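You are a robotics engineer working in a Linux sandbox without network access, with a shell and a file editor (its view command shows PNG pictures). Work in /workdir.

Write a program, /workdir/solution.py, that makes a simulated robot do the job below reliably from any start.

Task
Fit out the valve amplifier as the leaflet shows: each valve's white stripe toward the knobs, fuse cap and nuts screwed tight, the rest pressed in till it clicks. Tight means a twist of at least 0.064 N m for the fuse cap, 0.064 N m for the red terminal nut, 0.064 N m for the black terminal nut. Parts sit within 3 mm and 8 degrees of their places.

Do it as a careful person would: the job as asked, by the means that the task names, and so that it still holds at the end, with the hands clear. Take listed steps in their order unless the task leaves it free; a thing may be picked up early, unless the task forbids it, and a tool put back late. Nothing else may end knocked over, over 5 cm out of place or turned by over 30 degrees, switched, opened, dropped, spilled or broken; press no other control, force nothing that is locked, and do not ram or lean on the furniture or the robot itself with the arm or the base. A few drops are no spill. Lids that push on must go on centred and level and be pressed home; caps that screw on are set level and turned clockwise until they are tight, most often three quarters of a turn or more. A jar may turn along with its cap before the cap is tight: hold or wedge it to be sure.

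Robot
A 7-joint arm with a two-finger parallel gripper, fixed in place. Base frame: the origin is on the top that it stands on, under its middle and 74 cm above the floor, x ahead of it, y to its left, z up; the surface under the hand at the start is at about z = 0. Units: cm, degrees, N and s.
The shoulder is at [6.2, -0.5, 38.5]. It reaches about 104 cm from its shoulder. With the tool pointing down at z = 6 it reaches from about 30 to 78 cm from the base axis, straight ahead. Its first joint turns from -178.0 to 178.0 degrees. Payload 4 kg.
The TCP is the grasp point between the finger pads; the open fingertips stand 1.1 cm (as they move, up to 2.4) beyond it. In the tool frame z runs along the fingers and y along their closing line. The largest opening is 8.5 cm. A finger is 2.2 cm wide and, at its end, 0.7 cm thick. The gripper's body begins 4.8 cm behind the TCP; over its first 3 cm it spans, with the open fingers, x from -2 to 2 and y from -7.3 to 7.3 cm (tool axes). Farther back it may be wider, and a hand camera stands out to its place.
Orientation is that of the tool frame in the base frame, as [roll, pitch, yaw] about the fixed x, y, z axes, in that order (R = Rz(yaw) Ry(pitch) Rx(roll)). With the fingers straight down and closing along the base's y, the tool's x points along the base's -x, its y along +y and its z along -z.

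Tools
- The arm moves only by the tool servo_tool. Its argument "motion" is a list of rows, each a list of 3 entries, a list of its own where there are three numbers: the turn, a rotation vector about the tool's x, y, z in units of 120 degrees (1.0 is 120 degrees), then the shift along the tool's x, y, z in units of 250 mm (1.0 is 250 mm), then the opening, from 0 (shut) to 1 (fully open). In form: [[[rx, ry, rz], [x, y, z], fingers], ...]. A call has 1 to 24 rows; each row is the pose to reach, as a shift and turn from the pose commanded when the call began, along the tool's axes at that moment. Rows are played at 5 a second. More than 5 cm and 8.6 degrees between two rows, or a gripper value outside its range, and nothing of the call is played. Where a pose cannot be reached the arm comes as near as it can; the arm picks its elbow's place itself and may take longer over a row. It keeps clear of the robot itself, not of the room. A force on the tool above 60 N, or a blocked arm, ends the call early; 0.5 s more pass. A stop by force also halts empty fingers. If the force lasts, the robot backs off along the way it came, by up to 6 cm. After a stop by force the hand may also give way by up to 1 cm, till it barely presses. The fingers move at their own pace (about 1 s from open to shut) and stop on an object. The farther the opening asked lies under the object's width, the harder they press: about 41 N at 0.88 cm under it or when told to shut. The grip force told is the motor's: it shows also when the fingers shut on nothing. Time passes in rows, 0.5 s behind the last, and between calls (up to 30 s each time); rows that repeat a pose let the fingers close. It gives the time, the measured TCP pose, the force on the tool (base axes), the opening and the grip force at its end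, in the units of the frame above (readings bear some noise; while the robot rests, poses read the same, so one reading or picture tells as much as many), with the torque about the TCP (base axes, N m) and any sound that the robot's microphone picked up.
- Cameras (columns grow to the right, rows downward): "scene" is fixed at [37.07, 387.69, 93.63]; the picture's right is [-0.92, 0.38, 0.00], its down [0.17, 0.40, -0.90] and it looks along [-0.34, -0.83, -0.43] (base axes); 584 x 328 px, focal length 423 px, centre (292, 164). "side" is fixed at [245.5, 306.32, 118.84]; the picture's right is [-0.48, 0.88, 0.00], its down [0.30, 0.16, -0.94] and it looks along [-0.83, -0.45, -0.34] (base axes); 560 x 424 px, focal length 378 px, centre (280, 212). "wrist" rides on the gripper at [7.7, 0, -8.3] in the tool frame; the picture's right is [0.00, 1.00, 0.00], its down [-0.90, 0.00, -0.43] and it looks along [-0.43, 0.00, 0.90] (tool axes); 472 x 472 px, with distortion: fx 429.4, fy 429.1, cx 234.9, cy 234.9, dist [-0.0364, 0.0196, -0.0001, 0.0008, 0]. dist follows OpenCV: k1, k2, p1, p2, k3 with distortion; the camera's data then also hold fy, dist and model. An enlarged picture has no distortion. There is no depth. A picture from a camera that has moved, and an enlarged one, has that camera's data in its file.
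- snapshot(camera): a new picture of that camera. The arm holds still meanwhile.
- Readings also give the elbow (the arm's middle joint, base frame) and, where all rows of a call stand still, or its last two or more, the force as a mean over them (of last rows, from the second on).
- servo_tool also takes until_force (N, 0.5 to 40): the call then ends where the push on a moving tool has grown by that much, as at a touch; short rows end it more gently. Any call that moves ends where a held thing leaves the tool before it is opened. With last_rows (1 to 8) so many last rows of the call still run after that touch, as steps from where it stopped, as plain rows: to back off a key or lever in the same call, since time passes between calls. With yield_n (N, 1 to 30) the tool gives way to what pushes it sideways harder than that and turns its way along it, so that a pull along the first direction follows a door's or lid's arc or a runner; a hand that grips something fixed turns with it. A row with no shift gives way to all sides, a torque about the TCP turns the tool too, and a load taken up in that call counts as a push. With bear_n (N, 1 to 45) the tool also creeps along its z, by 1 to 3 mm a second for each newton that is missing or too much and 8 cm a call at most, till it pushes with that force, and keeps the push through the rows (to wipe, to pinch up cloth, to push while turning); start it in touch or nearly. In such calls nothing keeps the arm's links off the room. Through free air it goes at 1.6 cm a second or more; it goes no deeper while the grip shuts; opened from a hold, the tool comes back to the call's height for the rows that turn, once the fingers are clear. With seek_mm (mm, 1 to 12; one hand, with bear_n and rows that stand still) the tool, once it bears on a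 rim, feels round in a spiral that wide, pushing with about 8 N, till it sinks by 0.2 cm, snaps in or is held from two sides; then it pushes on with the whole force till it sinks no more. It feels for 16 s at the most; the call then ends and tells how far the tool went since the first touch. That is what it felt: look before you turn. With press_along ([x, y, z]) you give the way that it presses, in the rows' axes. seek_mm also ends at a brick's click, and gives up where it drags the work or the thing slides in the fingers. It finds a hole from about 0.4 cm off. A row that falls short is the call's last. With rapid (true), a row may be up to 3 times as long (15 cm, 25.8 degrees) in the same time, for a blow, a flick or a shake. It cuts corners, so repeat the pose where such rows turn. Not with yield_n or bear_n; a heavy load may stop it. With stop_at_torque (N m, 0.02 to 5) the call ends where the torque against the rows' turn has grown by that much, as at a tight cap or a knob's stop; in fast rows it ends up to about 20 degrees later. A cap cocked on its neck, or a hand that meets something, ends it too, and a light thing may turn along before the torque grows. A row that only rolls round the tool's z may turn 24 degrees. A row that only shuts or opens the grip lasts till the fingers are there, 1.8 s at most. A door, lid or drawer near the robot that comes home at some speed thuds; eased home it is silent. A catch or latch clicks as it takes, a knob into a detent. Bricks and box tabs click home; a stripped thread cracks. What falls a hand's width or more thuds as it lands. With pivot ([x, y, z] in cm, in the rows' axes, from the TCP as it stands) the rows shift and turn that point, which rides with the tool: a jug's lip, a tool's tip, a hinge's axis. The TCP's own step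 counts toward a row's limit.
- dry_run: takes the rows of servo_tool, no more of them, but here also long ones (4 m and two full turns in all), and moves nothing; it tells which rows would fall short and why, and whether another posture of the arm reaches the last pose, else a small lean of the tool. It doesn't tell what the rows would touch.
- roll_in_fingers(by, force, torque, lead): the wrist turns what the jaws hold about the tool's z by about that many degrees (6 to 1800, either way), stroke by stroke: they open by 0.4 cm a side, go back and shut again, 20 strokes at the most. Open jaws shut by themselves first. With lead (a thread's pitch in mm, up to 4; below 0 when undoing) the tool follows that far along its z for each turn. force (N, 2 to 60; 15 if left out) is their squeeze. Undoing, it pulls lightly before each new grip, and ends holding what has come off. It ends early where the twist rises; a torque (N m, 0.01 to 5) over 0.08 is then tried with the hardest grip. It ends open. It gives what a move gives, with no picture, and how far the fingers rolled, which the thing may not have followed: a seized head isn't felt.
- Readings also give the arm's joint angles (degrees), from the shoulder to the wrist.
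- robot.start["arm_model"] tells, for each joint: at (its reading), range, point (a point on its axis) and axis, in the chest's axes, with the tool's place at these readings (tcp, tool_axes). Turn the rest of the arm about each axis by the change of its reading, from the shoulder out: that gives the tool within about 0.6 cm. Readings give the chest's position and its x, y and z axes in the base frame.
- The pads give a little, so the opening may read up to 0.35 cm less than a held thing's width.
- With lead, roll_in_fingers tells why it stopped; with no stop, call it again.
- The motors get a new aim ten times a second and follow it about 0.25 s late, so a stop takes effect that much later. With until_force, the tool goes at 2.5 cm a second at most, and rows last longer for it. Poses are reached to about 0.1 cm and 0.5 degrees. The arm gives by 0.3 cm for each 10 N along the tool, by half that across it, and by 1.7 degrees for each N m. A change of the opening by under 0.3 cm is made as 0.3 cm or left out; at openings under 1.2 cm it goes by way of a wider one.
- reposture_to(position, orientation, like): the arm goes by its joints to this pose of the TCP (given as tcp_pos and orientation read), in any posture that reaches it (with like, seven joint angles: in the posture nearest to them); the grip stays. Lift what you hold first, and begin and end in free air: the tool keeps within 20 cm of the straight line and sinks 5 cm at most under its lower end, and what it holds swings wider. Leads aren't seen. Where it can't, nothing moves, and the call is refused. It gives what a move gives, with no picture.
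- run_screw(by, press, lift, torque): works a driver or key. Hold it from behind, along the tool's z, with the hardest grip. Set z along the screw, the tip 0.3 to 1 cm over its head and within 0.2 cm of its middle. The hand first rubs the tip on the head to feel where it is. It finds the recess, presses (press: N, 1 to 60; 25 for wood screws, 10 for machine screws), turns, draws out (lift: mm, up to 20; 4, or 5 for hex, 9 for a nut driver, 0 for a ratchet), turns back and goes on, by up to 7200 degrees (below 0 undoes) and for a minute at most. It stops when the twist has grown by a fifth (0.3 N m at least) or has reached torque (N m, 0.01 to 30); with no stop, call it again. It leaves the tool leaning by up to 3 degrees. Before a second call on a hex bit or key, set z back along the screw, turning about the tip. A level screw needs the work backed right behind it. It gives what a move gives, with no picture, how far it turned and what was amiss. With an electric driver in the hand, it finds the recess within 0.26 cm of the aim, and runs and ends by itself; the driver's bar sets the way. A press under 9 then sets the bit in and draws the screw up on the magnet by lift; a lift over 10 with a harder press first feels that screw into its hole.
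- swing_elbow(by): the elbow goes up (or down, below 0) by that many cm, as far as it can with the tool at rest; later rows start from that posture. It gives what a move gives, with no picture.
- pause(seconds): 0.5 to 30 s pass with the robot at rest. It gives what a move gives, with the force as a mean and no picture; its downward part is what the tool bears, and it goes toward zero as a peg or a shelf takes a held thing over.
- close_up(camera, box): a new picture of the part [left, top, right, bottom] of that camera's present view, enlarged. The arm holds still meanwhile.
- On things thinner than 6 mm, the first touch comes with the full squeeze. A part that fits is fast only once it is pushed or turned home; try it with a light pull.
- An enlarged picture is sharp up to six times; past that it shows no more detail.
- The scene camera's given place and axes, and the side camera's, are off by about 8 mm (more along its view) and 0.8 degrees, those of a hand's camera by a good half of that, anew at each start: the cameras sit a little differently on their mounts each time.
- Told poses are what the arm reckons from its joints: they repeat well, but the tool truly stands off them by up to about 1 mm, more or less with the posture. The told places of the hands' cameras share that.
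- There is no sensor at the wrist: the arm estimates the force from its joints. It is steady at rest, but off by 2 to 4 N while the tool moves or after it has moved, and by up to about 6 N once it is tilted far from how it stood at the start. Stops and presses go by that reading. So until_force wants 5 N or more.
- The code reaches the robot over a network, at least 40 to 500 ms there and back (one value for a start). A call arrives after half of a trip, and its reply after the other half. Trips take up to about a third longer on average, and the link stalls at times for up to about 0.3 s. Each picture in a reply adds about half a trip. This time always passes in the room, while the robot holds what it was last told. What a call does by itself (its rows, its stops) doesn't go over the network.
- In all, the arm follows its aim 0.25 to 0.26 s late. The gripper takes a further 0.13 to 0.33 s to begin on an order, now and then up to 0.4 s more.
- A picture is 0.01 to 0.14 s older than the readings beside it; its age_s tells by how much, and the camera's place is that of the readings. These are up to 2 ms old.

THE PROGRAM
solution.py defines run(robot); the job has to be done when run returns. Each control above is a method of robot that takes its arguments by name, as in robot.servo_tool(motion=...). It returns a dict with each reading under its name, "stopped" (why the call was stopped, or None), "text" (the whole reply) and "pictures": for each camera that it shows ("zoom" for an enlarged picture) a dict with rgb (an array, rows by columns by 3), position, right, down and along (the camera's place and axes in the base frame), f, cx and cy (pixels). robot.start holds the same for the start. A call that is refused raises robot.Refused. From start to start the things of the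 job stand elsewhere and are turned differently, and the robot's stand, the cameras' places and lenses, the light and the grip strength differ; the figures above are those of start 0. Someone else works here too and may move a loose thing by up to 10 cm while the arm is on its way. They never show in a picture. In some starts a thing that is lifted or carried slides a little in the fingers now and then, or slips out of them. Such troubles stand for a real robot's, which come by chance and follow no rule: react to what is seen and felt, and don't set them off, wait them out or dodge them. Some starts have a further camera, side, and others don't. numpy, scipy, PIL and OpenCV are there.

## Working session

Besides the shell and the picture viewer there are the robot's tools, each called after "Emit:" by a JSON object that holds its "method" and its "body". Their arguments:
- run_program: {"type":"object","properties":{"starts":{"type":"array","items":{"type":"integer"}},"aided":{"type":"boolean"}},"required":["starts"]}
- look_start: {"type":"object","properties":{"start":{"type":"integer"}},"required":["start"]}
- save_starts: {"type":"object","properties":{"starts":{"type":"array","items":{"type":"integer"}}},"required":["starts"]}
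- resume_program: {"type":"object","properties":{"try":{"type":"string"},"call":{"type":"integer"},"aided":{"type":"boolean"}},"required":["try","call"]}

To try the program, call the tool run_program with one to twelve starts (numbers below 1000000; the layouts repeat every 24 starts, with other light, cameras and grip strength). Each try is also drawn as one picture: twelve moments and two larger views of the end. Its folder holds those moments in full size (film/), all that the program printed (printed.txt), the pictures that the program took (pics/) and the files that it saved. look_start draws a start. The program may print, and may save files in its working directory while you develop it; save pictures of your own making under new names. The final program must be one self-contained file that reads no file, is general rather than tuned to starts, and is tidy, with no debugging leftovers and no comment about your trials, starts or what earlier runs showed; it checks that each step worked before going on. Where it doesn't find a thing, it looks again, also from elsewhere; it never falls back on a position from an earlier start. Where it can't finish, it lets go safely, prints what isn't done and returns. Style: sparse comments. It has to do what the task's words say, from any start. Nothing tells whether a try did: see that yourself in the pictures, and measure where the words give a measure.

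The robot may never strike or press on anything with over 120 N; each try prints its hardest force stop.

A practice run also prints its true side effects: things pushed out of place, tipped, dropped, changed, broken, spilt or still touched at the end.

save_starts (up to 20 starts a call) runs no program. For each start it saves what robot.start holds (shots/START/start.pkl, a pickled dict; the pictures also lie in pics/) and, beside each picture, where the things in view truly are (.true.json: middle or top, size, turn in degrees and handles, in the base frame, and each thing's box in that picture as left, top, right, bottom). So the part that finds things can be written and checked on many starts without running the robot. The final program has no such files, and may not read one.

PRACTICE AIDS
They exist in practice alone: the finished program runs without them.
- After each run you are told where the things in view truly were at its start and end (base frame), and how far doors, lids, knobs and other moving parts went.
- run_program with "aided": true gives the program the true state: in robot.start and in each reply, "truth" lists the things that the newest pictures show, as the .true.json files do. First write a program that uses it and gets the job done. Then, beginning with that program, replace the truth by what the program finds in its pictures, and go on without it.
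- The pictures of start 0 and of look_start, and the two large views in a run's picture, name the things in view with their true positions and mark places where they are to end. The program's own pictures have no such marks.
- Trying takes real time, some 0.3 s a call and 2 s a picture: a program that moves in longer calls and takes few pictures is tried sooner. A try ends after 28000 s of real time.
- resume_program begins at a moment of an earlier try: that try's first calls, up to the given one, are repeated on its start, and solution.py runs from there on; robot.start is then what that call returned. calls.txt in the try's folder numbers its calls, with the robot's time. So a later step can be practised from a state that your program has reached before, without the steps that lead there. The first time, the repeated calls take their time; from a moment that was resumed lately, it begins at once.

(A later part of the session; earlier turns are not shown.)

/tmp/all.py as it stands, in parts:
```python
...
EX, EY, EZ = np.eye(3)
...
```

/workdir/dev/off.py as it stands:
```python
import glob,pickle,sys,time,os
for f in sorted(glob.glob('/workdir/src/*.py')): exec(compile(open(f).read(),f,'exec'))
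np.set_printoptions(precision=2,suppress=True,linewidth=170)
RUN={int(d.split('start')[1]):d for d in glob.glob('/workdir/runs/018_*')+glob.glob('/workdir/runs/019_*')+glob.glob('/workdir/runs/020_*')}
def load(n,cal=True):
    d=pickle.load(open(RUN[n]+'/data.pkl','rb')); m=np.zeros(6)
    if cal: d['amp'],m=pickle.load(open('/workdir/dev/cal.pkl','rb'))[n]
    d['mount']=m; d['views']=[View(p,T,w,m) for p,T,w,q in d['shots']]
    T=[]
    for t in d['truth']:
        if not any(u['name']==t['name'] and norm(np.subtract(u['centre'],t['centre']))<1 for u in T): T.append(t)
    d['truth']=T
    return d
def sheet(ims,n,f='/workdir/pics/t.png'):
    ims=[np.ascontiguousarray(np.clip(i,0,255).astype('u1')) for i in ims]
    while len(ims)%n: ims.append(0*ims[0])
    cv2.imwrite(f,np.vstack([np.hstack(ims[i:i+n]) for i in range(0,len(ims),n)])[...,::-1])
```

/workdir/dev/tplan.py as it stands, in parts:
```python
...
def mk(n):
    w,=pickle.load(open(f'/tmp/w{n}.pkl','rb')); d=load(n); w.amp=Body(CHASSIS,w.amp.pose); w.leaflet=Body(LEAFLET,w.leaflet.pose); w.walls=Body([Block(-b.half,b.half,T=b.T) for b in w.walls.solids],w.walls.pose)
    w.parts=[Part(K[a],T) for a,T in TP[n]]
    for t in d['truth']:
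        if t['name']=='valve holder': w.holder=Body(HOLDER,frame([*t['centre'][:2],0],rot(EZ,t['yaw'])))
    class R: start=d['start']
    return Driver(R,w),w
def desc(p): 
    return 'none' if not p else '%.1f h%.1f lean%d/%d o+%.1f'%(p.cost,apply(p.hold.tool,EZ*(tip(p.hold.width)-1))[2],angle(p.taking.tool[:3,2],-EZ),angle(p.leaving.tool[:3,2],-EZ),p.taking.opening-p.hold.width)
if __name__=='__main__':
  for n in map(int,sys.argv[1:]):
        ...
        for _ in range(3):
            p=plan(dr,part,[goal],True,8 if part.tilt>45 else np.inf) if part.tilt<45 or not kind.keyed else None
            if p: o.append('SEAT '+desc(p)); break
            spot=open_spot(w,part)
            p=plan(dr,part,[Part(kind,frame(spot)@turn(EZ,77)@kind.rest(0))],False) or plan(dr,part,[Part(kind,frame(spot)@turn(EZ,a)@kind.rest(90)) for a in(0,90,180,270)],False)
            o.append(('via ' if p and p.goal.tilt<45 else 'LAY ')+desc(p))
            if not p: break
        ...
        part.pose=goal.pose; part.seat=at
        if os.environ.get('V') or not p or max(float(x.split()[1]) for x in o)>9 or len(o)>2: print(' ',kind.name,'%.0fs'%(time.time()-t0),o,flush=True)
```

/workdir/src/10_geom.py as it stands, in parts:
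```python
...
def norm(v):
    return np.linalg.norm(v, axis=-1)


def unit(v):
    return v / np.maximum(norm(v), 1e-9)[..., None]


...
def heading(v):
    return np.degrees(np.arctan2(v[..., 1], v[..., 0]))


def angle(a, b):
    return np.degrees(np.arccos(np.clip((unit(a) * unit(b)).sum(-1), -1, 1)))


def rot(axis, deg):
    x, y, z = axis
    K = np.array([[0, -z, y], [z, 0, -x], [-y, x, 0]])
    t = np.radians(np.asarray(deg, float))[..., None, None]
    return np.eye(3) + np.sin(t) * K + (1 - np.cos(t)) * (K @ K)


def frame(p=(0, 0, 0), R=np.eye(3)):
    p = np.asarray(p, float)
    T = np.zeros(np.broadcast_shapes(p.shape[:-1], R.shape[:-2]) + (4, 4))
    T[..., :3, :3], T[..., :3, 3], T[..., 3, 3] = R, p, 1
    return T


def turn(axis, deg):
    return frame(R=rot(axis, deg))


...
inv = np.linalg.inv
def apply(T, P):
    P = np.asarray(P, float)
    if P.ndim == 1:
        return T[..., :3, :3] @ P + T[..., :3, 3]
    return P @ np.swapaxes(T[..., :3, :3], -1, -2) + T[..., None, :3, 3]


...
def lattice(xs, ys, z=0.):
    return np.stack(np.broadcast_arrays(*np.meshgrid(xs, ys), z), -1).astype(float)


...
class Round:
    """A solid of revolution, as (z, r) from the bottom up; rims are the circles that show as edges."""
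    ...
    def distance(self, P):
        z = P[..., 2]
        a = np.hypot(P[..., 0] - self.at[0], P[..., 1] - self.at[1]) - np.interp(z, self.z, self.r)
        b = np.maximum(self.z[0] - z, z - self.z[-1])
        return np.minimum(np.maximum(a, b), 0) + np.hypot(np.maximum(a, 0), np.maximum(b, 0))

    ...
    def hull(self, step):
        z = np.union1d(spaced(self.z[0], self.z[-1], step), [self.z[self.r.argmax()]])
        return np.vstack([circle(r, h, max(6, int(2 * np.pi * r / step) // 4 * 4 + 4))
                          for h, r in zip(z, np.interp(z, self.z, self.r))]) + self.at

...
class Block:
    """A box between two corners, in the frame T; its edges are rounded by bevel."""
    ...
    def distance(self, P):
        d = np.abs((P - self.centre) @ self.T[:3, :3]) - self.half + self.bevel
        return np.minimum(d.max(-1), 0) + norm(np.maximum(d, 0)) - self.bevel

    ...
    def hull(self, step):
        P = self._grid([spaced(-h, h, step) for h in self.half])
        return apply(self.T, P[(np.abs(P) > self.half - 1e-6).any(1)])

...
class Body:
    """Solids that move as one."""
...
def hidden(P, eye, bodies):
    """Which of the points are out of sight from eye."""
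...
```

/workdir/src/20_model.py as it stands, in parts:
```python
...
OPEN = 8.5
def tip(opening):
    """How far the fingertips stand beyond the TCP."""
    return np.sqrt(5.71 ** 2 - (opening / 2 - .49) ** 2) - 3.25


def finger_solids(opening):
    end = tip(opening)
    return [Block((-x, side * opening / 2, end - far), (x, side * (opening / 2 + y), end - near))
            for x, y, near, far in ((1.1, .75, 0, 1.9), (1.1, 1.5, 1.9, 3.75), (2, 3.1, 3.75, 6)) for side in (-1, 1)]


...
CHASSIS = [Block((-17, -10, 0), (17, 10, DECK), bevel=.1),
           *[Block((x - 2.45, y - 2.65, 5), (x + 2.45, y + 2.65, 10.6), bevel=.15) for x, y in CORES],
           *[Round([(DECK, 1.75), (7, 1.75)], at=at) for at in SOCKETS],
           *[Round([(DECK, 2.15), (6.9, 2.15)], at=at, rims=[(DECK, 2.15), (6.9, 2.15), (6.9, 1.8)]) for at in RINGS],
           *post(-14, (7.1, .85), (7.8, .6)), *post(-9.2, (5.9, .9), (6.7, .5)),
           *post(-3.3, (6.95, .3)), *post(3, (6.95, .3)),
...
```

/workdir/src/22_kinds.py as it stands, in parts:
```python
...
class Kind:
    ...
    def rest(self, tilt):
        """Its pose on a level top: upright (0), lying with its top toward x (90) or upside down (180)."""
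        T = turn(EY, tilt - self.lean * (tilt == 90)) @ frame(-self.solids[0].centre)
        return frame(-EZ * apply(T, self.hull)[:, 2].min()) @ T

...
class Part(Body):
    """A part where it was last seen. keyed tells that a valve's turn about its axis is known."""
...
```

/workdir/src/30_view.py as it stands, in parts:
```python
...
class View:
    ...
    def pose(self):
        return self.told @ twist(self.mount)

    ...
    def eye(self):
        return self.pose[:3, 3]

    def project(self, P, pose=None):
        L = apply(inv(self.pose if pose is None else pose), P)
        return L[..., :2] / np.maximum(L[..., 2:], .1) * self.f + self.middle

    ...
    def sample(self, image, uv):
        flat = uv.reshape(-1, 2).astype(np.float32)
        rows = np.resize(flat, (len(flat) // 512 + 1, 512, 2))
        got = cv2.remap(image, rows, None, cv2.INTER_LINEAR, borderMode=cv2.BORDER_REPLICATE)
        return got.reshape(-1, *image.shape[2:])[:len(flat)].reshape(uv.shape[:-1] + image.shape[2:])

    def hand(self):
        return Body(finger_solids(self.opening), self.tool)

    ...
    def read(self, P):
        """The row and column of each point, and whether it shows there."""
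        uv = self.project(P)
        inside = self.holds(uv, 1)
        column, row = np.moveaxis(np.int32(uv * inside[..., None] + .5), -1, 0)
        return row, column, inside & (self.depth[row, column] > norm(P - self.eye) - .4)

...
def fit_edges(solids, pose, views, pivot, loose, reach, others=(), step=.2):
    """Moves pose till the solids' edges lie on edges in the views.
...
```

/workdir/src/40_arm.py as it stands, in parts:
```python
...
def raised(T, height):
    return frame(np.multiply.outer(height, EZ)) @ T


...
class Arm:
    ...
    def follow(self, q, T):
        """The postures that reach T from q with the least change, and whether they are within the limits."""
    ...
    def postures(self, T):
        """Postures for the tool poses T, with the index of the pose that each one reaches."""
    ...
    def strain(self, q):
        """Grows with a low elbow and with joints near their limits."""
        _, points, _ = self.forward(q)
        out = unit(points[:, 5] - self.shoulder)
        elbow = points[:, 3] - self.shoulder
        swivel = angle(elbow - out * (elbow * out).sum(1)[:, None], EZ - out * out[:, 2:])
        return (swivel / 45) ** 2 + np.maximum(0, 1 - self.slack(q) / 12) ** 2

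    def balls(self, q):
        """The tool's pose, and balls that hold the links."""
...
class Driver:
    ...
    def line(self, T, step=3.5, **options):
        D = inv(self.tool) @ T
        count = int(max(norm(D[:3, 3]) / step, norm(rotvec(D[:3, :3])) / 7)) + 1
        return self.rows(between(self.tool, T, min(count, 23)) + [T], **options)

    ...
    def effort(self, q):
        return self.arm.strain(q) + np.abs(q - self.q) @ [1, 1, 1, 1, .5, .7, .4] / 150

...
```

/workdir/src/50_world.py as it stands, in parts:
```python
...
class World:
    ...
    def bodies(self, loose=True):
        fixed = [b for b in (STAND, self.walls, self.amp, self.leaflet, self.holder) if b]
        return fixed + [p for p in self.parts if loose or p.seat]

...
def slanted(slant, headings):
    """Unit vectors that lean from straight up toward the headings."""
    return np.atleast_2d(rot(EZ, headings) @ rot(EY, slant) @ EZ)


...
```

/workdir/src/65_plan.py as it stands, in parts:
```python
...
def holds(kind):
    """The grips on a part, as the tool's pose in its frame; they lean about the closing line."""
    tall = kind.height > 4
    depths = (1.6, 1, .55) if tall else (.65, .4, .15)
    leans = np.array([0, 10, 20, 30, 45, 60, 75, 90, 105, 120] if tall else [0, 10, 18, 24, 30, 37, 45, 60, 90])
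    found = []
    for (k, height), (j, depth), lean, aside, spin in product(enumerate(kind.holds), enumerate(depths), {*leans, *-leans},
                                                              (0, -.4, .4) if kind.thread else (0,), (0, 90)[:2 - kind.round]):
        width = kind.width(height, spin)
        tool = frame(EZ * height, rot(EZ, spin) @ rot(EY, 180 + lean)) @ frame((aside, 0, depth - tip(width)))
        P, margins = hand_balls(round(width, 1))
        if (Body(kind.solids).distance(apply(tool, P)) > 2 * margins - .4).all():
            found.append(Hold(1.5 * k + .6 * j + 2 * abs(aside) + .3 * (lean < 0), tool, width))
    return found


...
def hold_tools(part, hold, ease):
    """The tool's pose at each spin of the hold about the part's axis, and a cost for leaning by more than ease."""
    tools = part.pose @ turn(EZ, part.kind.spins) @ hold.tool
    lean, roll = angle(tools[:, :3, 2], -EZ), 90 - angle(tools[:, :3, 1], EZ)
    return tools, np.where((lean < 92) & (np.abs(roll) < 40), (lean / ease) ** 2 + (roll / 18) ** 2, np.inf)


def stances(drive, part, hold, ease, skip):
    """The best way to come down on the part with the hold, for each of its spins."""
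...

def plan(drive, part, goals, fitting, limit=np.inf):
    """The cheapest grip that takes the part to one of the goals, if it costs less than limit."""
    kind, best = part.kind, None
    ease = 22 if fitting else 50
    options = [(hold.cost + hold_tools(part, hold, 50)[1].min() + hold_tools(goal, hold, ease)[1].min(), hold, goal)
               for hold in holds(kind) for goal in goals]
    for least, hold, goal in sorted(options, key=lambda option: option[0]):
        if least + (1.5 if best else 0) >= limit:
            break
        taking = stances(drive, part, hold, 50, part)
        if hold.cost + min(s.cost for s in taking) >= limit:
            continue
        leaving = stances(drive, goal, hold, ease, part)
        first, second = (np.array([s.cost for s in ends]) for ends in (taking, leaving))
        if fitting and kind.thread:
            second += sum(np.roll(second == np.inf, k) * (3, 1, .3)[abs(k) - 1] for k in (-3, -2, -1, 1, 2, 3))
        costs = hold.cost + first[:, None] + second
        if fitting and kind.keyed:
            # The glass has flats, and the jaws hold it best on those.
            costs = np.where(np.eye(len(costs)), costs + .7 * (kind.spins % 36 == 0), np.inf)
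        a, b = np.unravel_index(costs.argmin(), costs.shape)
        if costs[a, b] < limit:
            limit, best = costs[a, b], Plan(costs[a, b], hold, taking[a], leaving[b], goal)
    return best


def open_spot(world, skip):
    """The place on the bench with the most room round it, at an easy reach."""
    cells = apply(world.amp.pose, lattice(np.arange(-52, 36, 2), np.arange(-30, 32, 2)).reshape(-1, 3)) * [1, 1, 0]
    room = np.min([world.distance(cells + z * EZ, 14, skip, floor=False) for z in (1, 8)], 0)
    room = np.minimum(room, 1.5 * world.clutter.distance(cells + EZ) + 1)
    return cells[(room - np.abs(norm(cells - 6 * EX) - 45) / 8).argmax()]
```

View /workdir/pics/t.png

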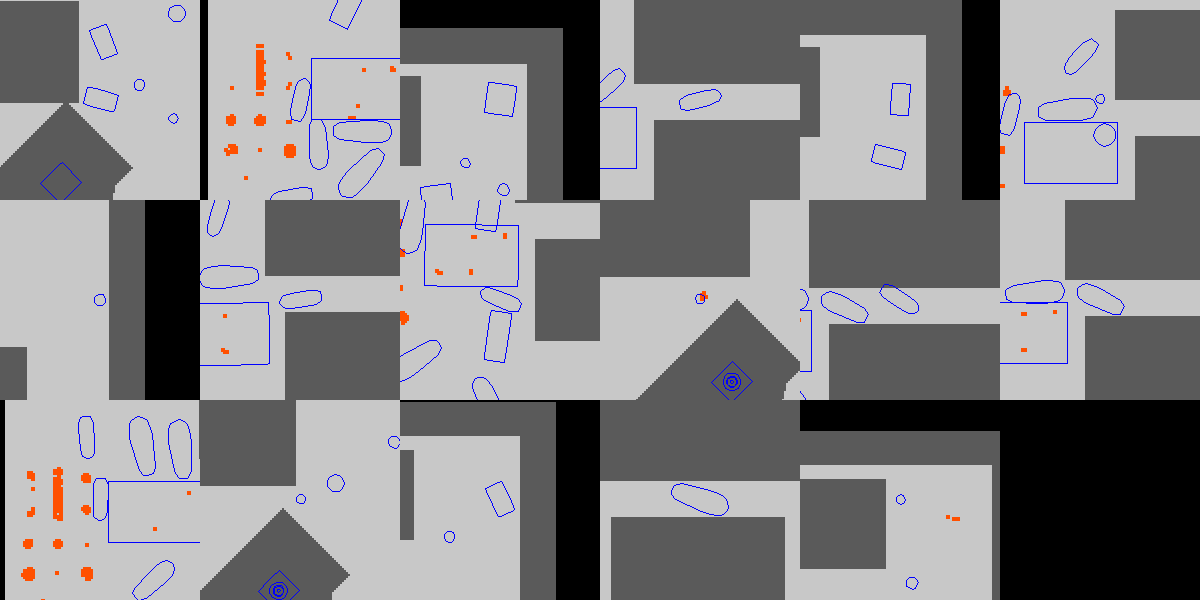

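```bash
cd /workdir && export OMP_NUM_THREADS=1 OPENBLAS_NUM_THREADS=1 && python3 - <<'E'
p='src/20_model.py'; s=open(p).read()
a=s.index("def finger_solids"); b=s.index("STAND = ")
s=s[:a]+'''def bar(a, b, half, wide):
    """A link of a finger between two points (y, z)."""
    along = np.subtract(b, a)
    return Block((-wide, -.6 * half, -half), (wide, norm(along) + .6 * half, half), T=frame((0, *a), rot(EX, heading(along))))


@cache
def finger_solids(opening):
    """The two pads, then the links behind them."""
    y, z = opening / 2, tip(opening)
    crank = (3.06, -8.4) + 3.21 * rot(EZ, 30 - np.degrees(np.arcsin((y - .49) / 5.71)))[:2, 0]
    links = [((y + .85, z - 2.4), (y + 2.55, z - 5.1), .55, 1.35), ((y + 2.55, z - 5.1), crank, .55, 1.35),
             (crank, (3.06, -8.4), .65, 1.35), ((y + .75, z - 4.45), (1.32, -7.8), .55, 1.95)]
    return [Block((-1.1, side * y, z), (1.1, side * (y + .78), z - 3.75)) for side in (-1, 1)] + [
        bar(np.multiply(a, (side, 1)), np.multiply(b, (side, 1)), *size) for a, b, *size in links for side in (-1, 1)]


WRIST = [Block((-2, -3.8, -10.5), (2, 3.8, -6)), Round([(-28, 4), (-10, 4), (-7.8, 3.6)]),
         Block((-5.6, -2, -12.5), (-3, 2, -8.5)), Block((3.5, -1.3, -12), (9.7, 1.3, -7.8)),
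         Block((3, -4.6, -16.5), (7.7, 4.6, -13.5))]


@cache
def hand_balls(opening):
    """Points on the hand, and the room that each of them needs."""
    fingers = finger_solids(opening)
    shells = [(s.hull(.6), .1) for s in fingers[:2]] + [(s.hull(1.2), .2) for s in fingers[2:]]
    shells += [(s.hull(2), .5) for s in WRIST]
    P = np.vstack([p for p, _ in shells])
    outside = Body(fingers + WRIST).distance(P) > -.1
    return P[outside], np.hstack([np.full(len(p), r) for p, r in shells])[outside]


'''+s[b:]
open(p,'w').write(s)
p='src/65_plan.py'; s=open(p).read()
s=s.replace("leans = np.array([0, 10, 20, 30, 45, 60, 75, 90, 105, 120] if tall else [0, 10, 18, 24, 30, 37, 45, 60, 90])",
 "leans = np.array([0, 10, 20, 30, 45, 60, 70, 80, 90, 105, 120, 135] if tall else [0, 10, 18, 24, 30, 37, 45, 60, 90])")
s=s.replace("depths = (1.6, 1, .55) if tall","depths = (1.5, .9, .45) if tall")
s=s.replace("2 * margins - .4).all()","2 * margins - .35).all()")
a=s.index("def plan("); b=s.index("        if hold.cost + min(s.cost")
s=s[:a]+'''def plan(drive, part, goals, fitting, limit=np.inf, nudge=0.):
    """The cheapest grip that takes the part to one of the goals, if it costs less than limit.

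    A finger on its way down may push a lying part aside by nudge.
    """
    kind, best = part.kind, None
    ease = 22 if fitting else 50
    start = Part(kind, frame(nudge * np.cross(EZ, part.pose[:3, 2])) @ part.pose)
    options = [(hold.cost + hold_tools(part, hold, 50)[1].min(), hold) for hold in holds(kind)]
    options = [(cost + hold_tools(goal, hold, ease)[1].min(), hold, goal) for cost, hold in options for goal in goals]
    takings = {}
    for least, hold, goal in sorted(options, key=lambda option: option[0]):
        if least + (2 if best else 0) >= limit:
            break
        if id(hold) not in takings:
            takings[id(hold)] = stances(drive, start, hold, 50, part)
        taking = takings[id(hold)]
'''+s[b:]
a=s.index("def open_spot")
s=s[:a]+'''def open_spots(world, skip):
    """Places on the bench with much room round them, at an easy reach."""
    cells = apply(world.amp.pose, lattice(np.arange(-52, 36, 2), np.arange(-32, 32, 2)).reshape(-1, 3)) * [1, 1, 0]
    room = np.minimum(world.distance(cells + EZ, 9, skip, floor=False), world.clutter.distance(cells + EZ) + 1)
    worth = room + world.distance(cells + 12 * EZ, 20, skip, floor=False) / 4 - np.abs(norm(cells - 6 * EX) - 45) / 8
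    spots = []
    for k in np.argsort(-worth):
        if len(spots) < 3 and room[k] > 5 and all(norm(cells[k] - spot) > 8 for spot in spots):
            spots.append(cells[k])
    return spots


def detour(drive, part):
    """A way to set the part down in the open, upright if it can be."""
    kind, spots = part.kind, open_spots(drive.world, part)
    upright = [Part(kind, frame(spot, drive.world.amp.pose[:3, :3])) for spot in spots]
    lying = [Part(kind, frame(spot) @ turn(EZ, yaw) @ kind.rest(90)) for spot in spots[:1] for yaw in range(0, 360, 45)]
    lying = [goal for goal in lying if kind.round and part.tilt > 45 and min(
        s.cost for hold in holds(kind)[:60:6] for s in stances(drive, goal, hold, 50, part)) < np.inf]
    best, limit = None, np.inf
    for goals, nudge, extra in [(upright, 0, 0), (lying, 0, 7)] + [
            (goals, nudge, extra + 8 * abs(nudge)) for nudge in (.4, -.4, .8, -.8) if part.tilt > 45
            for goals, extra in ((upright, 6), (lying, 13))]:
        if found := plan(drive, part, goals, False, limit - extra, nudge):
            best, limit = found, found.cost + extra
    return best
'''
s=s.replace('''    lying = [Part(kind, frame(spot) @ turn(EZ, yaw) @ kind.rest(90)) for spot in spots[:1] for yaw in range(0, 360, 45)]
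    lying = [goal for goal in lying if kind.round and part.tilt > 45 and min(
        s.cost for hold in holds(kind)[:60:6] for s in stances(drive, goal, hold, 50, part)) < np.inf]
''','''    lying = []
    for spot in spots[:2] if part.tilt > 45 else ():
        # Its top has to point to where the hand has room to lean.
        ways = slanted(55, np.arange(0, 360, 30))
        room = drive.world.distance(spot + ways[:, None] * np.arange(8, 33, 4)[:, None], 12, part, floor=False).min(1)
        room -= np.abs(norm((spot + 30 * ways - 6 * EX)[:, :2]) - 55) / 10
        lying += [Part(kind, frame(spot) @ turn(EZ, heading(way)) @ kind.rest(90)) for way in ways[np.argsort(-room)[:2]]]
''')
open(p,'w').write(s)
p='dev/tplan.py'; s=open(p).read()
a=s.index("            spot=open"); b=s.index("            o.append(('via")
s=s[:a]+"            p=detour(dr,part)\n"+s[b:]
s=s.replace("8 if part.tilt>45 else np.inf","8 if part.tilt>45 else 25").replace(">9 or len(o)>2",">12 or not o[-1].startswith('SEAT')")
s=s.replace("p.taking.opening-p.hold.width)","p.taking.opening-p.hold.width)")
open(p,'w').write(s)
E
(timeout 570 python3 dev/tplan.py 0 1 2 3 4 5 6 7 8 9 > /tmp/p1.txt 2>&1 &  timeout 570 python3 dev/tplan.py 10 11 12 13 14 15 16 17 18 19 > /tmp/p2.txt 2>&1; wait); cat /tmp/p1.txt /tmp/p2.txt | tr -d "'" | cut -c1-170 | tr '\n' ' ' | sed 's/==/\n/g'
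```

```text
 0 
 1 
 2 
 3   transformer cover 1s [LAY none] 
 4 
 5   small knob 1s [LAY none] 
 6 
 7 
 8 
 9 
 10 
 11   small valve 5s [LAY none] 
 12   black terminal nut 3s [SEAT 12.5 h1.9 lean24/24 o+2.2] 
 13   small valve 4s [LAY none] 
 14 
 15 
 16 
 17 
 18 
 19 
```

```bash
cd /workdir && export OMP_NUM_THREADS=1 OPENBLAS_NUM_THREADS=1
cat > /tmp/a.py <<'E'
exec(open('/workdir/dev/tplan.py').read().split("if __name__")[0])
for n,kind in [(3,COVER),(5,TONE),(11,SMALL),(13,SMALL)]:
    dr,w=mk(n); print(n,[round(float(s.centre[i]-10),1) for i,s in enumerate(w.walls.solids[:2])])
    for p in w.parts:
        if KINDS.index(p.kind)<KINDS.index(kind): p.pose=frame((0,0,-50))
    for part in [p for p in w.parts if p.kind is kind]:
        best=min((min(s.cost for s in stances(dr,part,h,50,part)) for h in holds(kind)))
        if best<np.inf: continue
        print(n,kind.name,apply(inv(w.amp.pose),part.middle).round(1),heading((inv(w.amp.pose)@part.pose)[:3,2*(part.tilt>45)]).round())
        res=[]
        for h in holds(kind):
            T,c=hold_tools(part,h,50); T=T[c<np.inf]
            if not len(T): continue
            P,m=hand_balls(round(h.width+.6,1)); k,_=dr.arm.postures(T)
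            for i in set(k):
                W=apply(T[i],P); sp=[((b.distance(W)-m).min(),j) for j,b in enumerate(w.bodies()) if b is not part]+[((W[:,2]-m).min(),-1)]
                res.append((*min(sp),angle(T[i,:3,2],-EZ),90-angle(T[i,:3,1],EZ),apply(h.tool,EZ*(tip(h.width)-1))[2]))
        print(np.array(sorted(res)[::-1][:4]))
E
python3 /tmp/a.py 2>&1 | tail -40 | cut -c1-130
```

```text
3 [43.0, 38.0]
3 transformer cover [37.5 30.9  2.9] -8.0
[[-0.3   1.   10.    0.    3.31]
 [-0.3   1.   10.    0.    4.11]
 [-0.32  1.   10.    0.    3.9 ]
 [-0.32  1.   10.    0.    4.7 ]]
5 [43.0, 38.0]
5 small knob [ 41.  -10.2   0.9] 38.0
[[ 0.16 -1.   37.    0.    1.68]
 [ 0.1   1.   30.    0.    1.74]
 [ 0.05  1.   24.    0.    1.78]
 [ 0.05 -1.   45.    0.    1.6 ]]
11 [43.0, 38.0]
11 small valve [-24.1  -1.7   1.4] 158.0
[[ -0.39   4.    27.43 -18.     5.99]
 [ -0.39   4.    27.43  18.     5.99]
 [ -0.42  18.    21.02 -18.     5.9 ]
 [ -0.42  18.    21.02  18.     5.9 ]]
13 [43.0, 38.0]
13 small valve [-40.9   9.4   1.4] -92.0
[[ -0.47   4.    35.43 -18.     2.67]
 [ -0.47   4.    35.43  18.     2.67]
 [ -0.54   4.    35.43  18.     6.08]
 [ -0.54   4.    35.43 -18.     6.08]]
```

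```bash
cd /workdir && export OMP_NUM_THREADS=1 OPENBLAS_NUM_THREADS=1 && cat > src/65_plan.py <<'E'
# ---------------------------------------------------------------- choosing a grip

Hold = namedtuple("Hold", "cost tool width")
Stance = namedtuple("Stance", "cost tool opening rise posture")
Plan = namedtuple("Plan", "cost hold taking leaving goal")
CLEAR = 13.5
# Ways to come down: how much wider than the part, how far to one side of it, and a cost.
GAPES = [(2.2, 0, 0), (1.2, 0, .4), (.6, 0, 1.5), (2.2, .75, 3), (2.2, -.75, 3)]


@cache
def holds(kind):
    """The grips on a part, as the tool's pose in its frame; they lean about the closing line."""
    if kind.height > 4:
        depths, leans = {1.5: 0, .9: .6, .45: 2, .1: 6}, np.array([0, 10, 20, 30, 45, 60, 70, 80, 90, 105, 120, 135])
    else:
        depths, leans = {.65: 0, .4: .5, .15: 1.2}, np.array([0, 10, 18, 24, 30, 37, 45, 60, 90])
    asides, spins = (0, -.4, .4) if kind.thread else (0,), (0,) if kind.round else (0, 90)
    found = []
    for (k, height), depth, lean, aside, spin in product(enumerate(kind.holds), depths, {*leans, *-leans}, asides, spins):
        width = kind.width(height, spin)
        tool = frame(EZ * height, rot(EZ, spin) @ rot(EY, 180 + lean)) @ frame((aside, 0, depth - tip(width)))
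        P, margins = hand_balls(round(width, 1))
        if (Body(kind.solids).distance(apply(tool, P)) > 2 * margins - .3).all():
            found.append(Hold(1.5 * k + depths[depth] + 2 * abs(aside) + .3 * (lean < 0), tool, width))
    return found


def crowding(world, tools, opening, rises, part, skip):
    """Grows as the hand, on its way down to each of the tool poses, comes near things; infinite where it touches."""
    P, margins = hand_balls(round(opening, 1))
    W = apply(raised(tools[:, None], np.array(rises)), P)
    spare = world.distance(W, 1.3, skip) - margins
    cost = (np.maximum(1 - spare / .7, 0) ** 2).sum(2).max(1) / 6
    cost += 1.5 * np.maximum(.25 - world.clutter.distance(W[:, 0]), 0).sum(1)
    if part:
        spare = np.minimum(spare, part.distance(W, 1.3) - margins)
    return np.where(spare.min((1, 2)) > 0, cost, np.inf)


def hold_tools(part, hold, ease):
    """The tool's pose at each spin of the hold about the part's axis, and a cost for leaning by more than ease."""
    tools = part.pose @ turn(EZ, part.kind.spins) @ hold.tool
    lean, roll = angle(tools[:, :3, 2], -EZ), 90 - angle(tools[:, :3, 1], EZ)
    return tools, np.where((lean < 92) & (np.abs(roll) < 40), (lean / ease) ** 2 + (roll / 18) ** 2, np.inf)


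def stances(drive, part, hold, ease, skip):
    """The best way to come down on the part with the hold, for each of its spins."""
    world, arm = drive.world, drive.arm
    middles, leaning = hold_tools(part, hold, ease)
    tools, costs, openings = middles.copy(), np.full(len(middles), np.inf), np.zeros(len(middles))
    closed = {}
    for wider, aside, extra in GAPES if part is skip else GAPES[:3]:
        shifted, opening = middles @ frame(aside * EY), min(hold.width + wider, OPEN)
        k = np.nonzero(leaning + extra < costs)[0]
        if len(k) and aside not in closed:
            closed[aside] = leaning.copy()
            closed[aside][k] += crowding(world, shifted[k], hold.width, [0], None, skip)
        if len(k) and len(k := k[closed[aside][k] + extra < costs[k]]):
            cost = closed[aside][k] + extra + crowding(world, shifted[k], opening, [0, 1.5, 3.5, 6, 9], part, skip)
            k, cost = k[cost < costs[k]], cost[cost < costs[k]]
            tools[k], costs[k], openings[k] = shifted[k], cost, opening
    found = [Stance(np.inf, *[None] * 4)] * len(tools)
    left = np.nonzero(costs < np.inf)[0]
    k, q = arm.postures(tools[left]) if len(left) else (left, None)
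    if len(k):
        k, total = left[k], costs[left[k]] + arm.strain(q)
        lowest = apply(tools[k], hand_balls(round(hold.width, 1))[0])[..., 2].min(1)
        lowest = np.minimum(lowest, apply(part.pose, part.kind.hull)[:, 2].min())
        rise = max(CLEAR, part.kind.entry + 2.5) - lowest
        good = world.room(*arm.balls(q)[1:]) > 0
        for share, extra in ((.2, np.inf), (.45, 6), (.7, 3), (1, 0)):
            q, fine = arm.follow(q, raised(tools[k], share * rise))
            good &= fine & (world.room(*arm.balls(q)[1:]) > 0)
            cost = np.where(good & (lowest + share * rise > apply(part.pose, part.kind.hull)[:, 2].max() * (share < 1)),
                            total + extra + drive.effort(q) / 4, np.inf)
            for n in np.nonzero(cost < np.inf)[0]:
                if cost[n] < found[k[n]].cost:
                    found[k[n]] = Stance(cost[n], tools[k[n]], openings[k[n]], share * rise[n], q[n])
    return found


def plan(drive, part, goals, fitting, limit=np.inf):
    """The cheapest grip that takes the part to one of the goals, if it costs less than limit."""
    kind, best, takings = part.kind, None, {}
    ease = 22 if fitting else 50
    options = [(hold.cost + hold_tools(part, hold, 50)[1].min(), hold) for hold in holds(kind)]
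    options = [(cost + hold_tools(goal, hold, ease)[1].min(), hold, goal) for cost, hold in options for goal in goals]
    for least, hold, goal in sorted(options, key=lambda option: option[0]):
        if least + (2 if best else 0) >= limit:
            break
        if id(hold) not in takings:
            takings[id(hold)] = stances(drive, part, hold, 50, part)
        taking = takings[id(hold)]
        if hold.cost + min(s.cost for s in taking) >= limit:
            continue
        leaving = stances(drive, goal, hold, ease, part)
        first, second = (np.array([s.cost for s in ends]) for ends in (taking, leaving))
        if fitting and kind.thread:
            second += sum(np.roll(second == np.inf, k) * (3, 1, .3)[abs(k) - 1] for k in (-3, -2, -1, 1, 2, 3))
        costs = hold.cost + first[:, None] + second
        if fitting and kind.keyed:
            # The glass has flats, and the jaws hold it best on those.
            costs = np.where(np.eye(len(costs)), costs + .7 * (kind.spins % 36 != 0), np.inf)
        a, b = np.unravel_index(costs.argmin(), costs.shape)
        if costs[a, b] < limit:
            limit, best = costs[a, b], Plan(costs[a, b], hold, taking[a], leaving[b], goal)
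    return best


def open_spots(world, skip):
    """Places on the bench with much room round them, at an easy reach."""
    cells = apply(world.amp.pose, lattice(np.arange(-52, 36, 2), np.arange(-32, 32, 2)).reshape(-1, 3)) * [1, 1, 0]
    room = np.minimum(world.distance(cells + EZ, 9, skip, floor=False), world.clutter.distance(cells + EZ) + 1)
    worth = room + world.distance(cells + 12 * EZ, 20, skip, floor=False) / 4 - np.abs(norm(cells - 6 * EX) - 45) / 8
    spots = []
    for k in np.argsort(-worth):
        if len(spots) < 3 and room[k] > 5 and all(norm(cells[k] - spot) > 8 for spot in spots):
            spots.append(cells[k])
    return spots


def detour(drive, part):
    """A way to set the part down in the open, upright if it can be."""
    kind, spots, lying = part.kind, open_spots(drive.world, part), []
    for spot in spots[:2] if part.tilt > 45 else ():
        # Its top has to point to where the hand has room to lean.
        ways = slanted(55, np.arange(0, 360, 30))
        room = drive.world.distance(spot + ways[:, None] * np.arange(8, 33, 4)[:, None], 12, part, floor=False).min(1)
        room -= np.abs(norm((spot + 30 * ways - 6 * EX)[:, :2]) - 55) / 10
        lying += [Part(kind, frame(spot) @ turn(EZ, heading(way)) @ kind.rest(90)) for way in ways[np.argsort(-room)[:2]]]
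    upright = plan(drive, part, [Part(kind, frame(spot)) for spot in spots], False)
    return plan(drive, part, lying, False, upright.cost - 7 if upright else np.inf) or upright
E
timeout 570 python3 dev/tplan.py 3 5 > /tmp/p1.txt 2>&1 &  timeout 570 python3 dev/tplan.py 11 13  > /tmp/p2.txt 2>&1; wait; cat /tmp/p1.txt /tmp/p2.txt | tr -d "'" | cut -c1-170 | tr '\n' ' ' | sed 's/==/\n/g'
```

```text
 3 
 5   small knob 1s [SEAT 16.4 h1.6 lean44/44 o+2.2] 
 11   small valve 3s [LAY none] 
 13   small valve 3s [LAY none] 
```

```bash
cd /workdir && export OMP_NUM_THREADS=1 OPENBLAS_NUM_THREADS=1 && cat > /tmp/a.py <<'E'
exec(open('/workdir/dev/tplan.py').read().split("if __name__")[0])
for n,kind in [(11,SMALL),(13,SMALL)]:
    dr,w=mk(n)
    for p in w.parts:
        if KINDS.index(p.kind)<KINDS.index(kind): p.pose=frame((0,0,-50))
    for part in [p for p in w.parts if p.kind is kind]:
        best=min((min(s.cost for s in stances(dr,part,h,50,part)) for h in holds(kind)))
        print(best)
        if best<np.inf: continue
        print(part.pose)
        res=[]
        for h in holds(kind):
            T,c=hold_tools(part,h,50); T=T[c<np.inf]
            if not len(T): continue
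            P,m=hand_balls(round(h.width,1)); k,_=dr.arm.postures(T)
            for i in range(len(T)):
                W=apply(T[i],P); sp=[((b.distance(W)-m).min(),j) for j,b in enumerate(w.bodies()) if b is not part]+[((W[:,2]-m).min(),-1)]
                res.append((*min(sp),i in k,angle(T[i,:3,2],-EZ),90-angle(T[i,:3,1],EZ),h.cost))
        print(np.array(sorted(res)[::-1][:6]))
E
python3 /tmp/a.py 2>&1 | tail -40 | cut -c1-130
```

```text
inf
[[-0.01 -0.93  0.37 27.63]
 [-0.02  0.37  0.93 39.31]
 [-1.    0.   -0.02  1.47]
 [ 0.    0.    0.    1.  ]]
[[ -0.12   4.     1.    27.43 -18.     6.3 ]
 [ -0.12   4.     1.    27.43  18.     6.  ]
 [ -0.19  18.     1.    35.43 -18.     7.5 ]
 [ -0.19  18.     1.    35.43  18.     7.8 ]
 [ -0.21   4.     1.    36.01  35.99   7.8 ]
 [ -0.27  18.     1.    27.43  18.     7.8 ]]
0.4259986604196201
inf
[[ 0.02 -0.03 -1.   44.6 ]
 [-0.   -1.    0.03 59.75]
 [-1.    0.   -0.02  1.47]
 [ 0.    0.    0.    1.  ]]
[[  0.12   4.     0.    18.03  18.     7.8 ]
 [  0.12   4.     0.    18.03 -18.     7.5 ]
 [  0.11   4.     0.    18.03  18.     6.3 ]
 [  0.11   4.     0.    18.03 -18.     6.  ]
 [  0.01   4.     0.    21.02  18.     7.8 ]
 [  0.01   4.     0.    21.02 -18.     7.5 ]]
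0.3829854764884592
```

```bash
cd /workdir && export OMP_NUM_THREADS=1 OPENBLAS_NUM_THREADS=1 && sed -i 's/{1.5: 0, .9: .6, .45: 2, .1: 6}/{1.5: 0, .9: .6, .45: 2, .1: 7, -.3: 14}/' src/65_plan.py && (timeout 570 python3 dev/tplan.py 11 13 | tr -d "'"); cat > /tmp/a.py <<'E'
exec(open('/workdir/dev/off.py').read())
o=pickle.load(open('runs/010_start4/out.pkl','rb')); o2=pickle.load(open('runs/016_start2/out.pkl','rb'))
print([x['tag'] for x in o],[x['tag'] for x in o2])
sheet([cv2.resize(x['pic']['rgb'],(300,300)) for x in o[:15]+o2[:5]],5)
E
python3 /tmp/a.py
```

```text
== 11
  small valve 4s [via 21.5 h6.5 lean35/59 o+2.2, SEAT 0.6 h5.3 lean0/0 o+2.2]
== 13
  small valve 4s [via 20.0 h3.0 lean35/59 o+2.2, SEAT 0.5 h5.3 lean0/0 o+2.2]
['mv', 'mv', 'sv', 'lv', 'sh', 'hold', 'ch', 'ch', 'ch', 'ch', 'ch'] ['v', 'v', 'v', 'v', 'v', 'v', 'v', 'v', 'v', 'v', 'v', 'v', 'v', 'v', 'v', 'v', 'v']
```

View /workdir/pics/t.png

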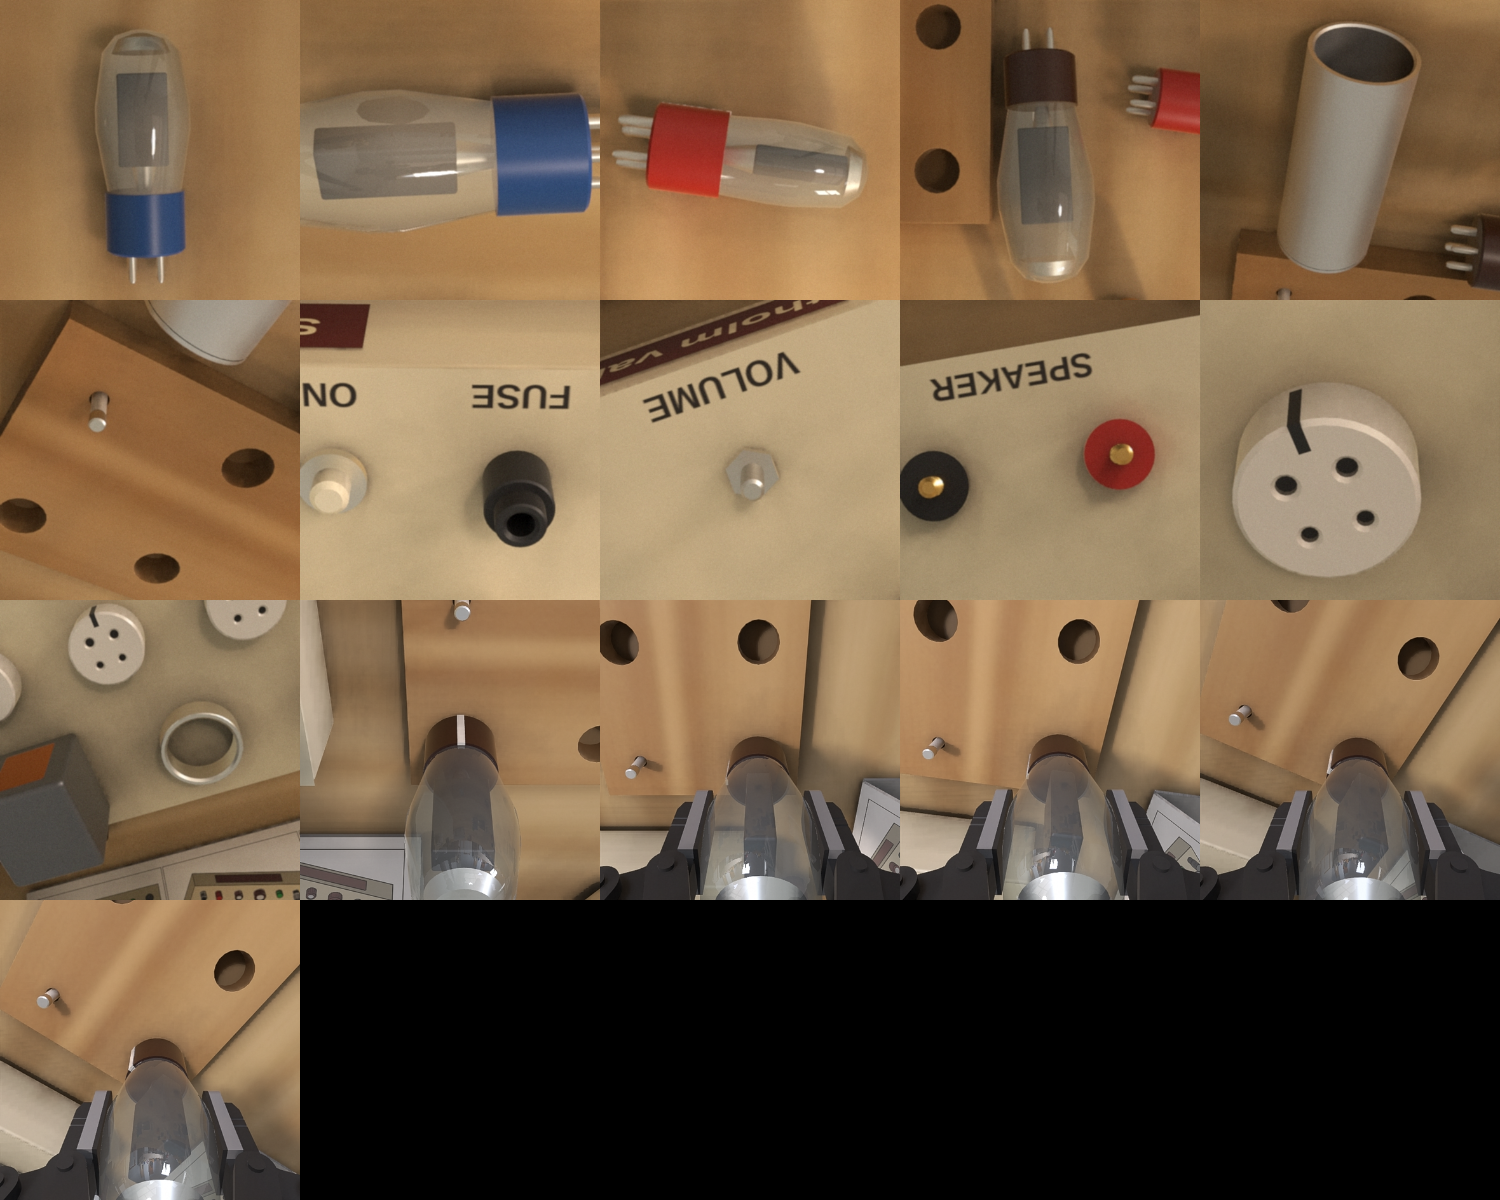

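```bash
cd /workdir && export OMP_NUM_THREADS=1 OPENBLAS_NUM_THREADS=1 && cat > /tmp/a.py <<'E'
exec(open('/workdir/dev/off.py').read())
ims=[]
for n in (0,4,17,19,9,12):
    d=load(n); t=[t for t in d['truth'] if t['name']=='valve holder'][0]; T=frame([*t['centre'][:2],0],rot(EZ,t['yaw']))
    f=[t for t in d['truth'] if t['name']=='fuse'][0]; print(apply(inv(T),f['centre']).round(2),end=' ')
    v=min(d['views'][8:],key=lambda v:norm(v.project(T[:3,3])-v.middle))
    P=lattice(np.arange(-12,12,.05),np.arange(9,-9,-.05),1.6); im=v.sample(v.rgb,v.project(apply(T,P))); ims.append(im*1.3)
    g=im[...,0]; m=np.uint8((g<.6*np.median(g[100:260,100:380]))&(np.abs(P[...,0])<8.8)&(np.abs(P[...,1])<5.7))
    k,l,st,c=cv2.connectedComponentsWithStats(m); print([(round(c[i,0]*.05-12,2),round(9-c[i,1]*.05,2),round((st[i,4]/np.pi)**.5*.05,2)) for i in range(1,k) if st[i,4]>500].__repr__().replace('np.float64',''))
sheet(ims,3)
E
python3 /tmp/a.py
```

```text
[ 6.86 -3.61  1.6 ] [((-6.77), (3.56), (1.03)), ((0.03), (3.55), (1.03)), ((6.81), (3.54), (1.03)), ((-6.77), (-3.62), (1.04)), ((0.02), (-3.63), (1.04))]
[ 6.8 -3.6  1.6] [((-6.76), (3.5), (0.98)), ((0.02), (3.51), (0.99)), ((6.8), (3.51), (1.01)), ((-6.77), (-3.67), (1.0)), ((0.01), (-3.67), (1.02))]
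[ 6.78 -3.58  1.6 ] [((-0.06), (3.57), (1.02)), ((6.74), (3.6), (1.04)), ((-6.85), (3.54), (1.01)), ((-6.95), (-3.74), (0.93)), ((-0.12), (-3.7), (0.94))]
[ 6.79 -3.54  1.6 ] [((7.22), (4.65), (1.45)), ((-6.79), (3.56), (1.03)), ((-0.0), (3.56), (1.03)), ((5.98), (2.82), (0.72)), ((7.9), (2.71), (0.64)), ((-6.78), (-3.62), (1.04)), ((-0.0), (-3.62), (1.05))]
[ 6.79 -3.68  1.6 ] [((6.68), (3.54), (1.05)), ((-6.92), (3.51), (1.02)), ((-0.13), (3.52), (1.02)), ((-6.92), (-3.67), (1.03)), ((-0.12), (-3.66), (1.03))]
[ 6.79 -3.68  1.6 ] [((6.82), (3.53), (1.04)), ((-6.77), (3.51), (1.01)), ((0.02), (3.51), (1.02)), ((-6.78), (-3.66), (1.03)), ((0.02), (-3.67), (1.03))]
```

View /workdir/pics/t.png

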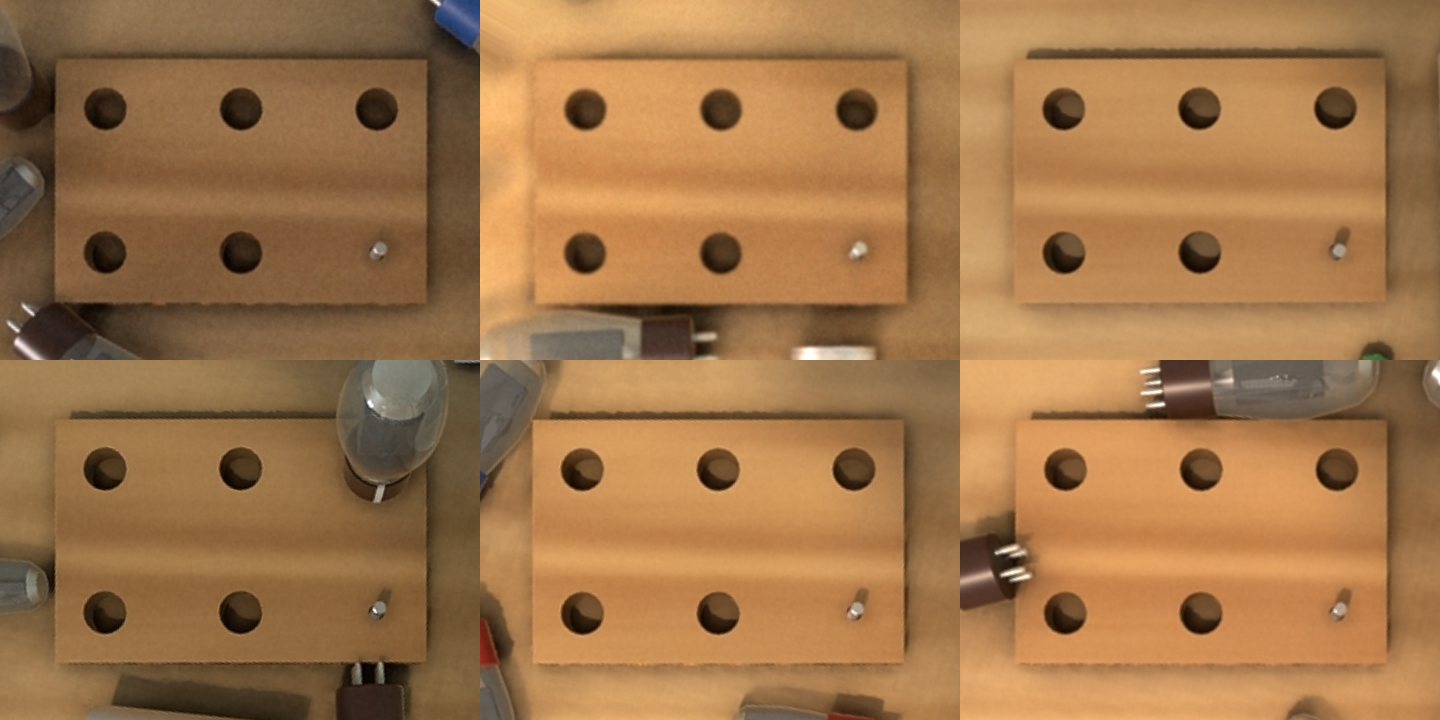

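```bash
cd /workdir && export OMP_NUM_THREADS=1 OPENBLAS_NUM_THREADS=1 && cat > /tmp/a.py <<'E'
exec(open('/workdir/dev/off.py').read())
TP=pickle.load(open('/workdir/dev/truepose.pkl','rb')); C=[]
for n in (0,1,2,3,4,5,6,7,8,9,14,15):
    d=load(n)
    for a,T in TP[n]:
        if a=='valve shield':
            for z,s in ((0,-1),(9.8,1)):
                p=apply(T,(0,0,z)); V=[v for v in d['views'] if v.holds(v.project(p),40) and not hidden(p[None]+s*.2*T[:3,2],v.eye,[v.hand(),Body(CHASSIS,d['amp'])])[0]]
                if not V: continue
                v=max(V,key=lambda v:unit(v.eye-p)@T[:3,2]*s); f=unit(v.eye-p)@T[:3,2]*s
                if f>.42:
                    T2,sh=fit_edges(SHIELD.solids,T,[v],T,[.2,.2,.2,1,1,.01],.2)
                    C.append((z,v.sample(v.rgb,v.project(apply(T2,lattice(np.arange(-2.5,2.5,.03),np.arange(-2.5,2.5,.03),z)))).transpose(1,0,2)*1.3))
C.sort(key=lambda c:c[0]); print([c[0] for c in C]); sheet([c[1] for c in C],8)
E
python3 /tmp/a.py
```

```text
[0, 0, 0, 9.8, 9.8]
```

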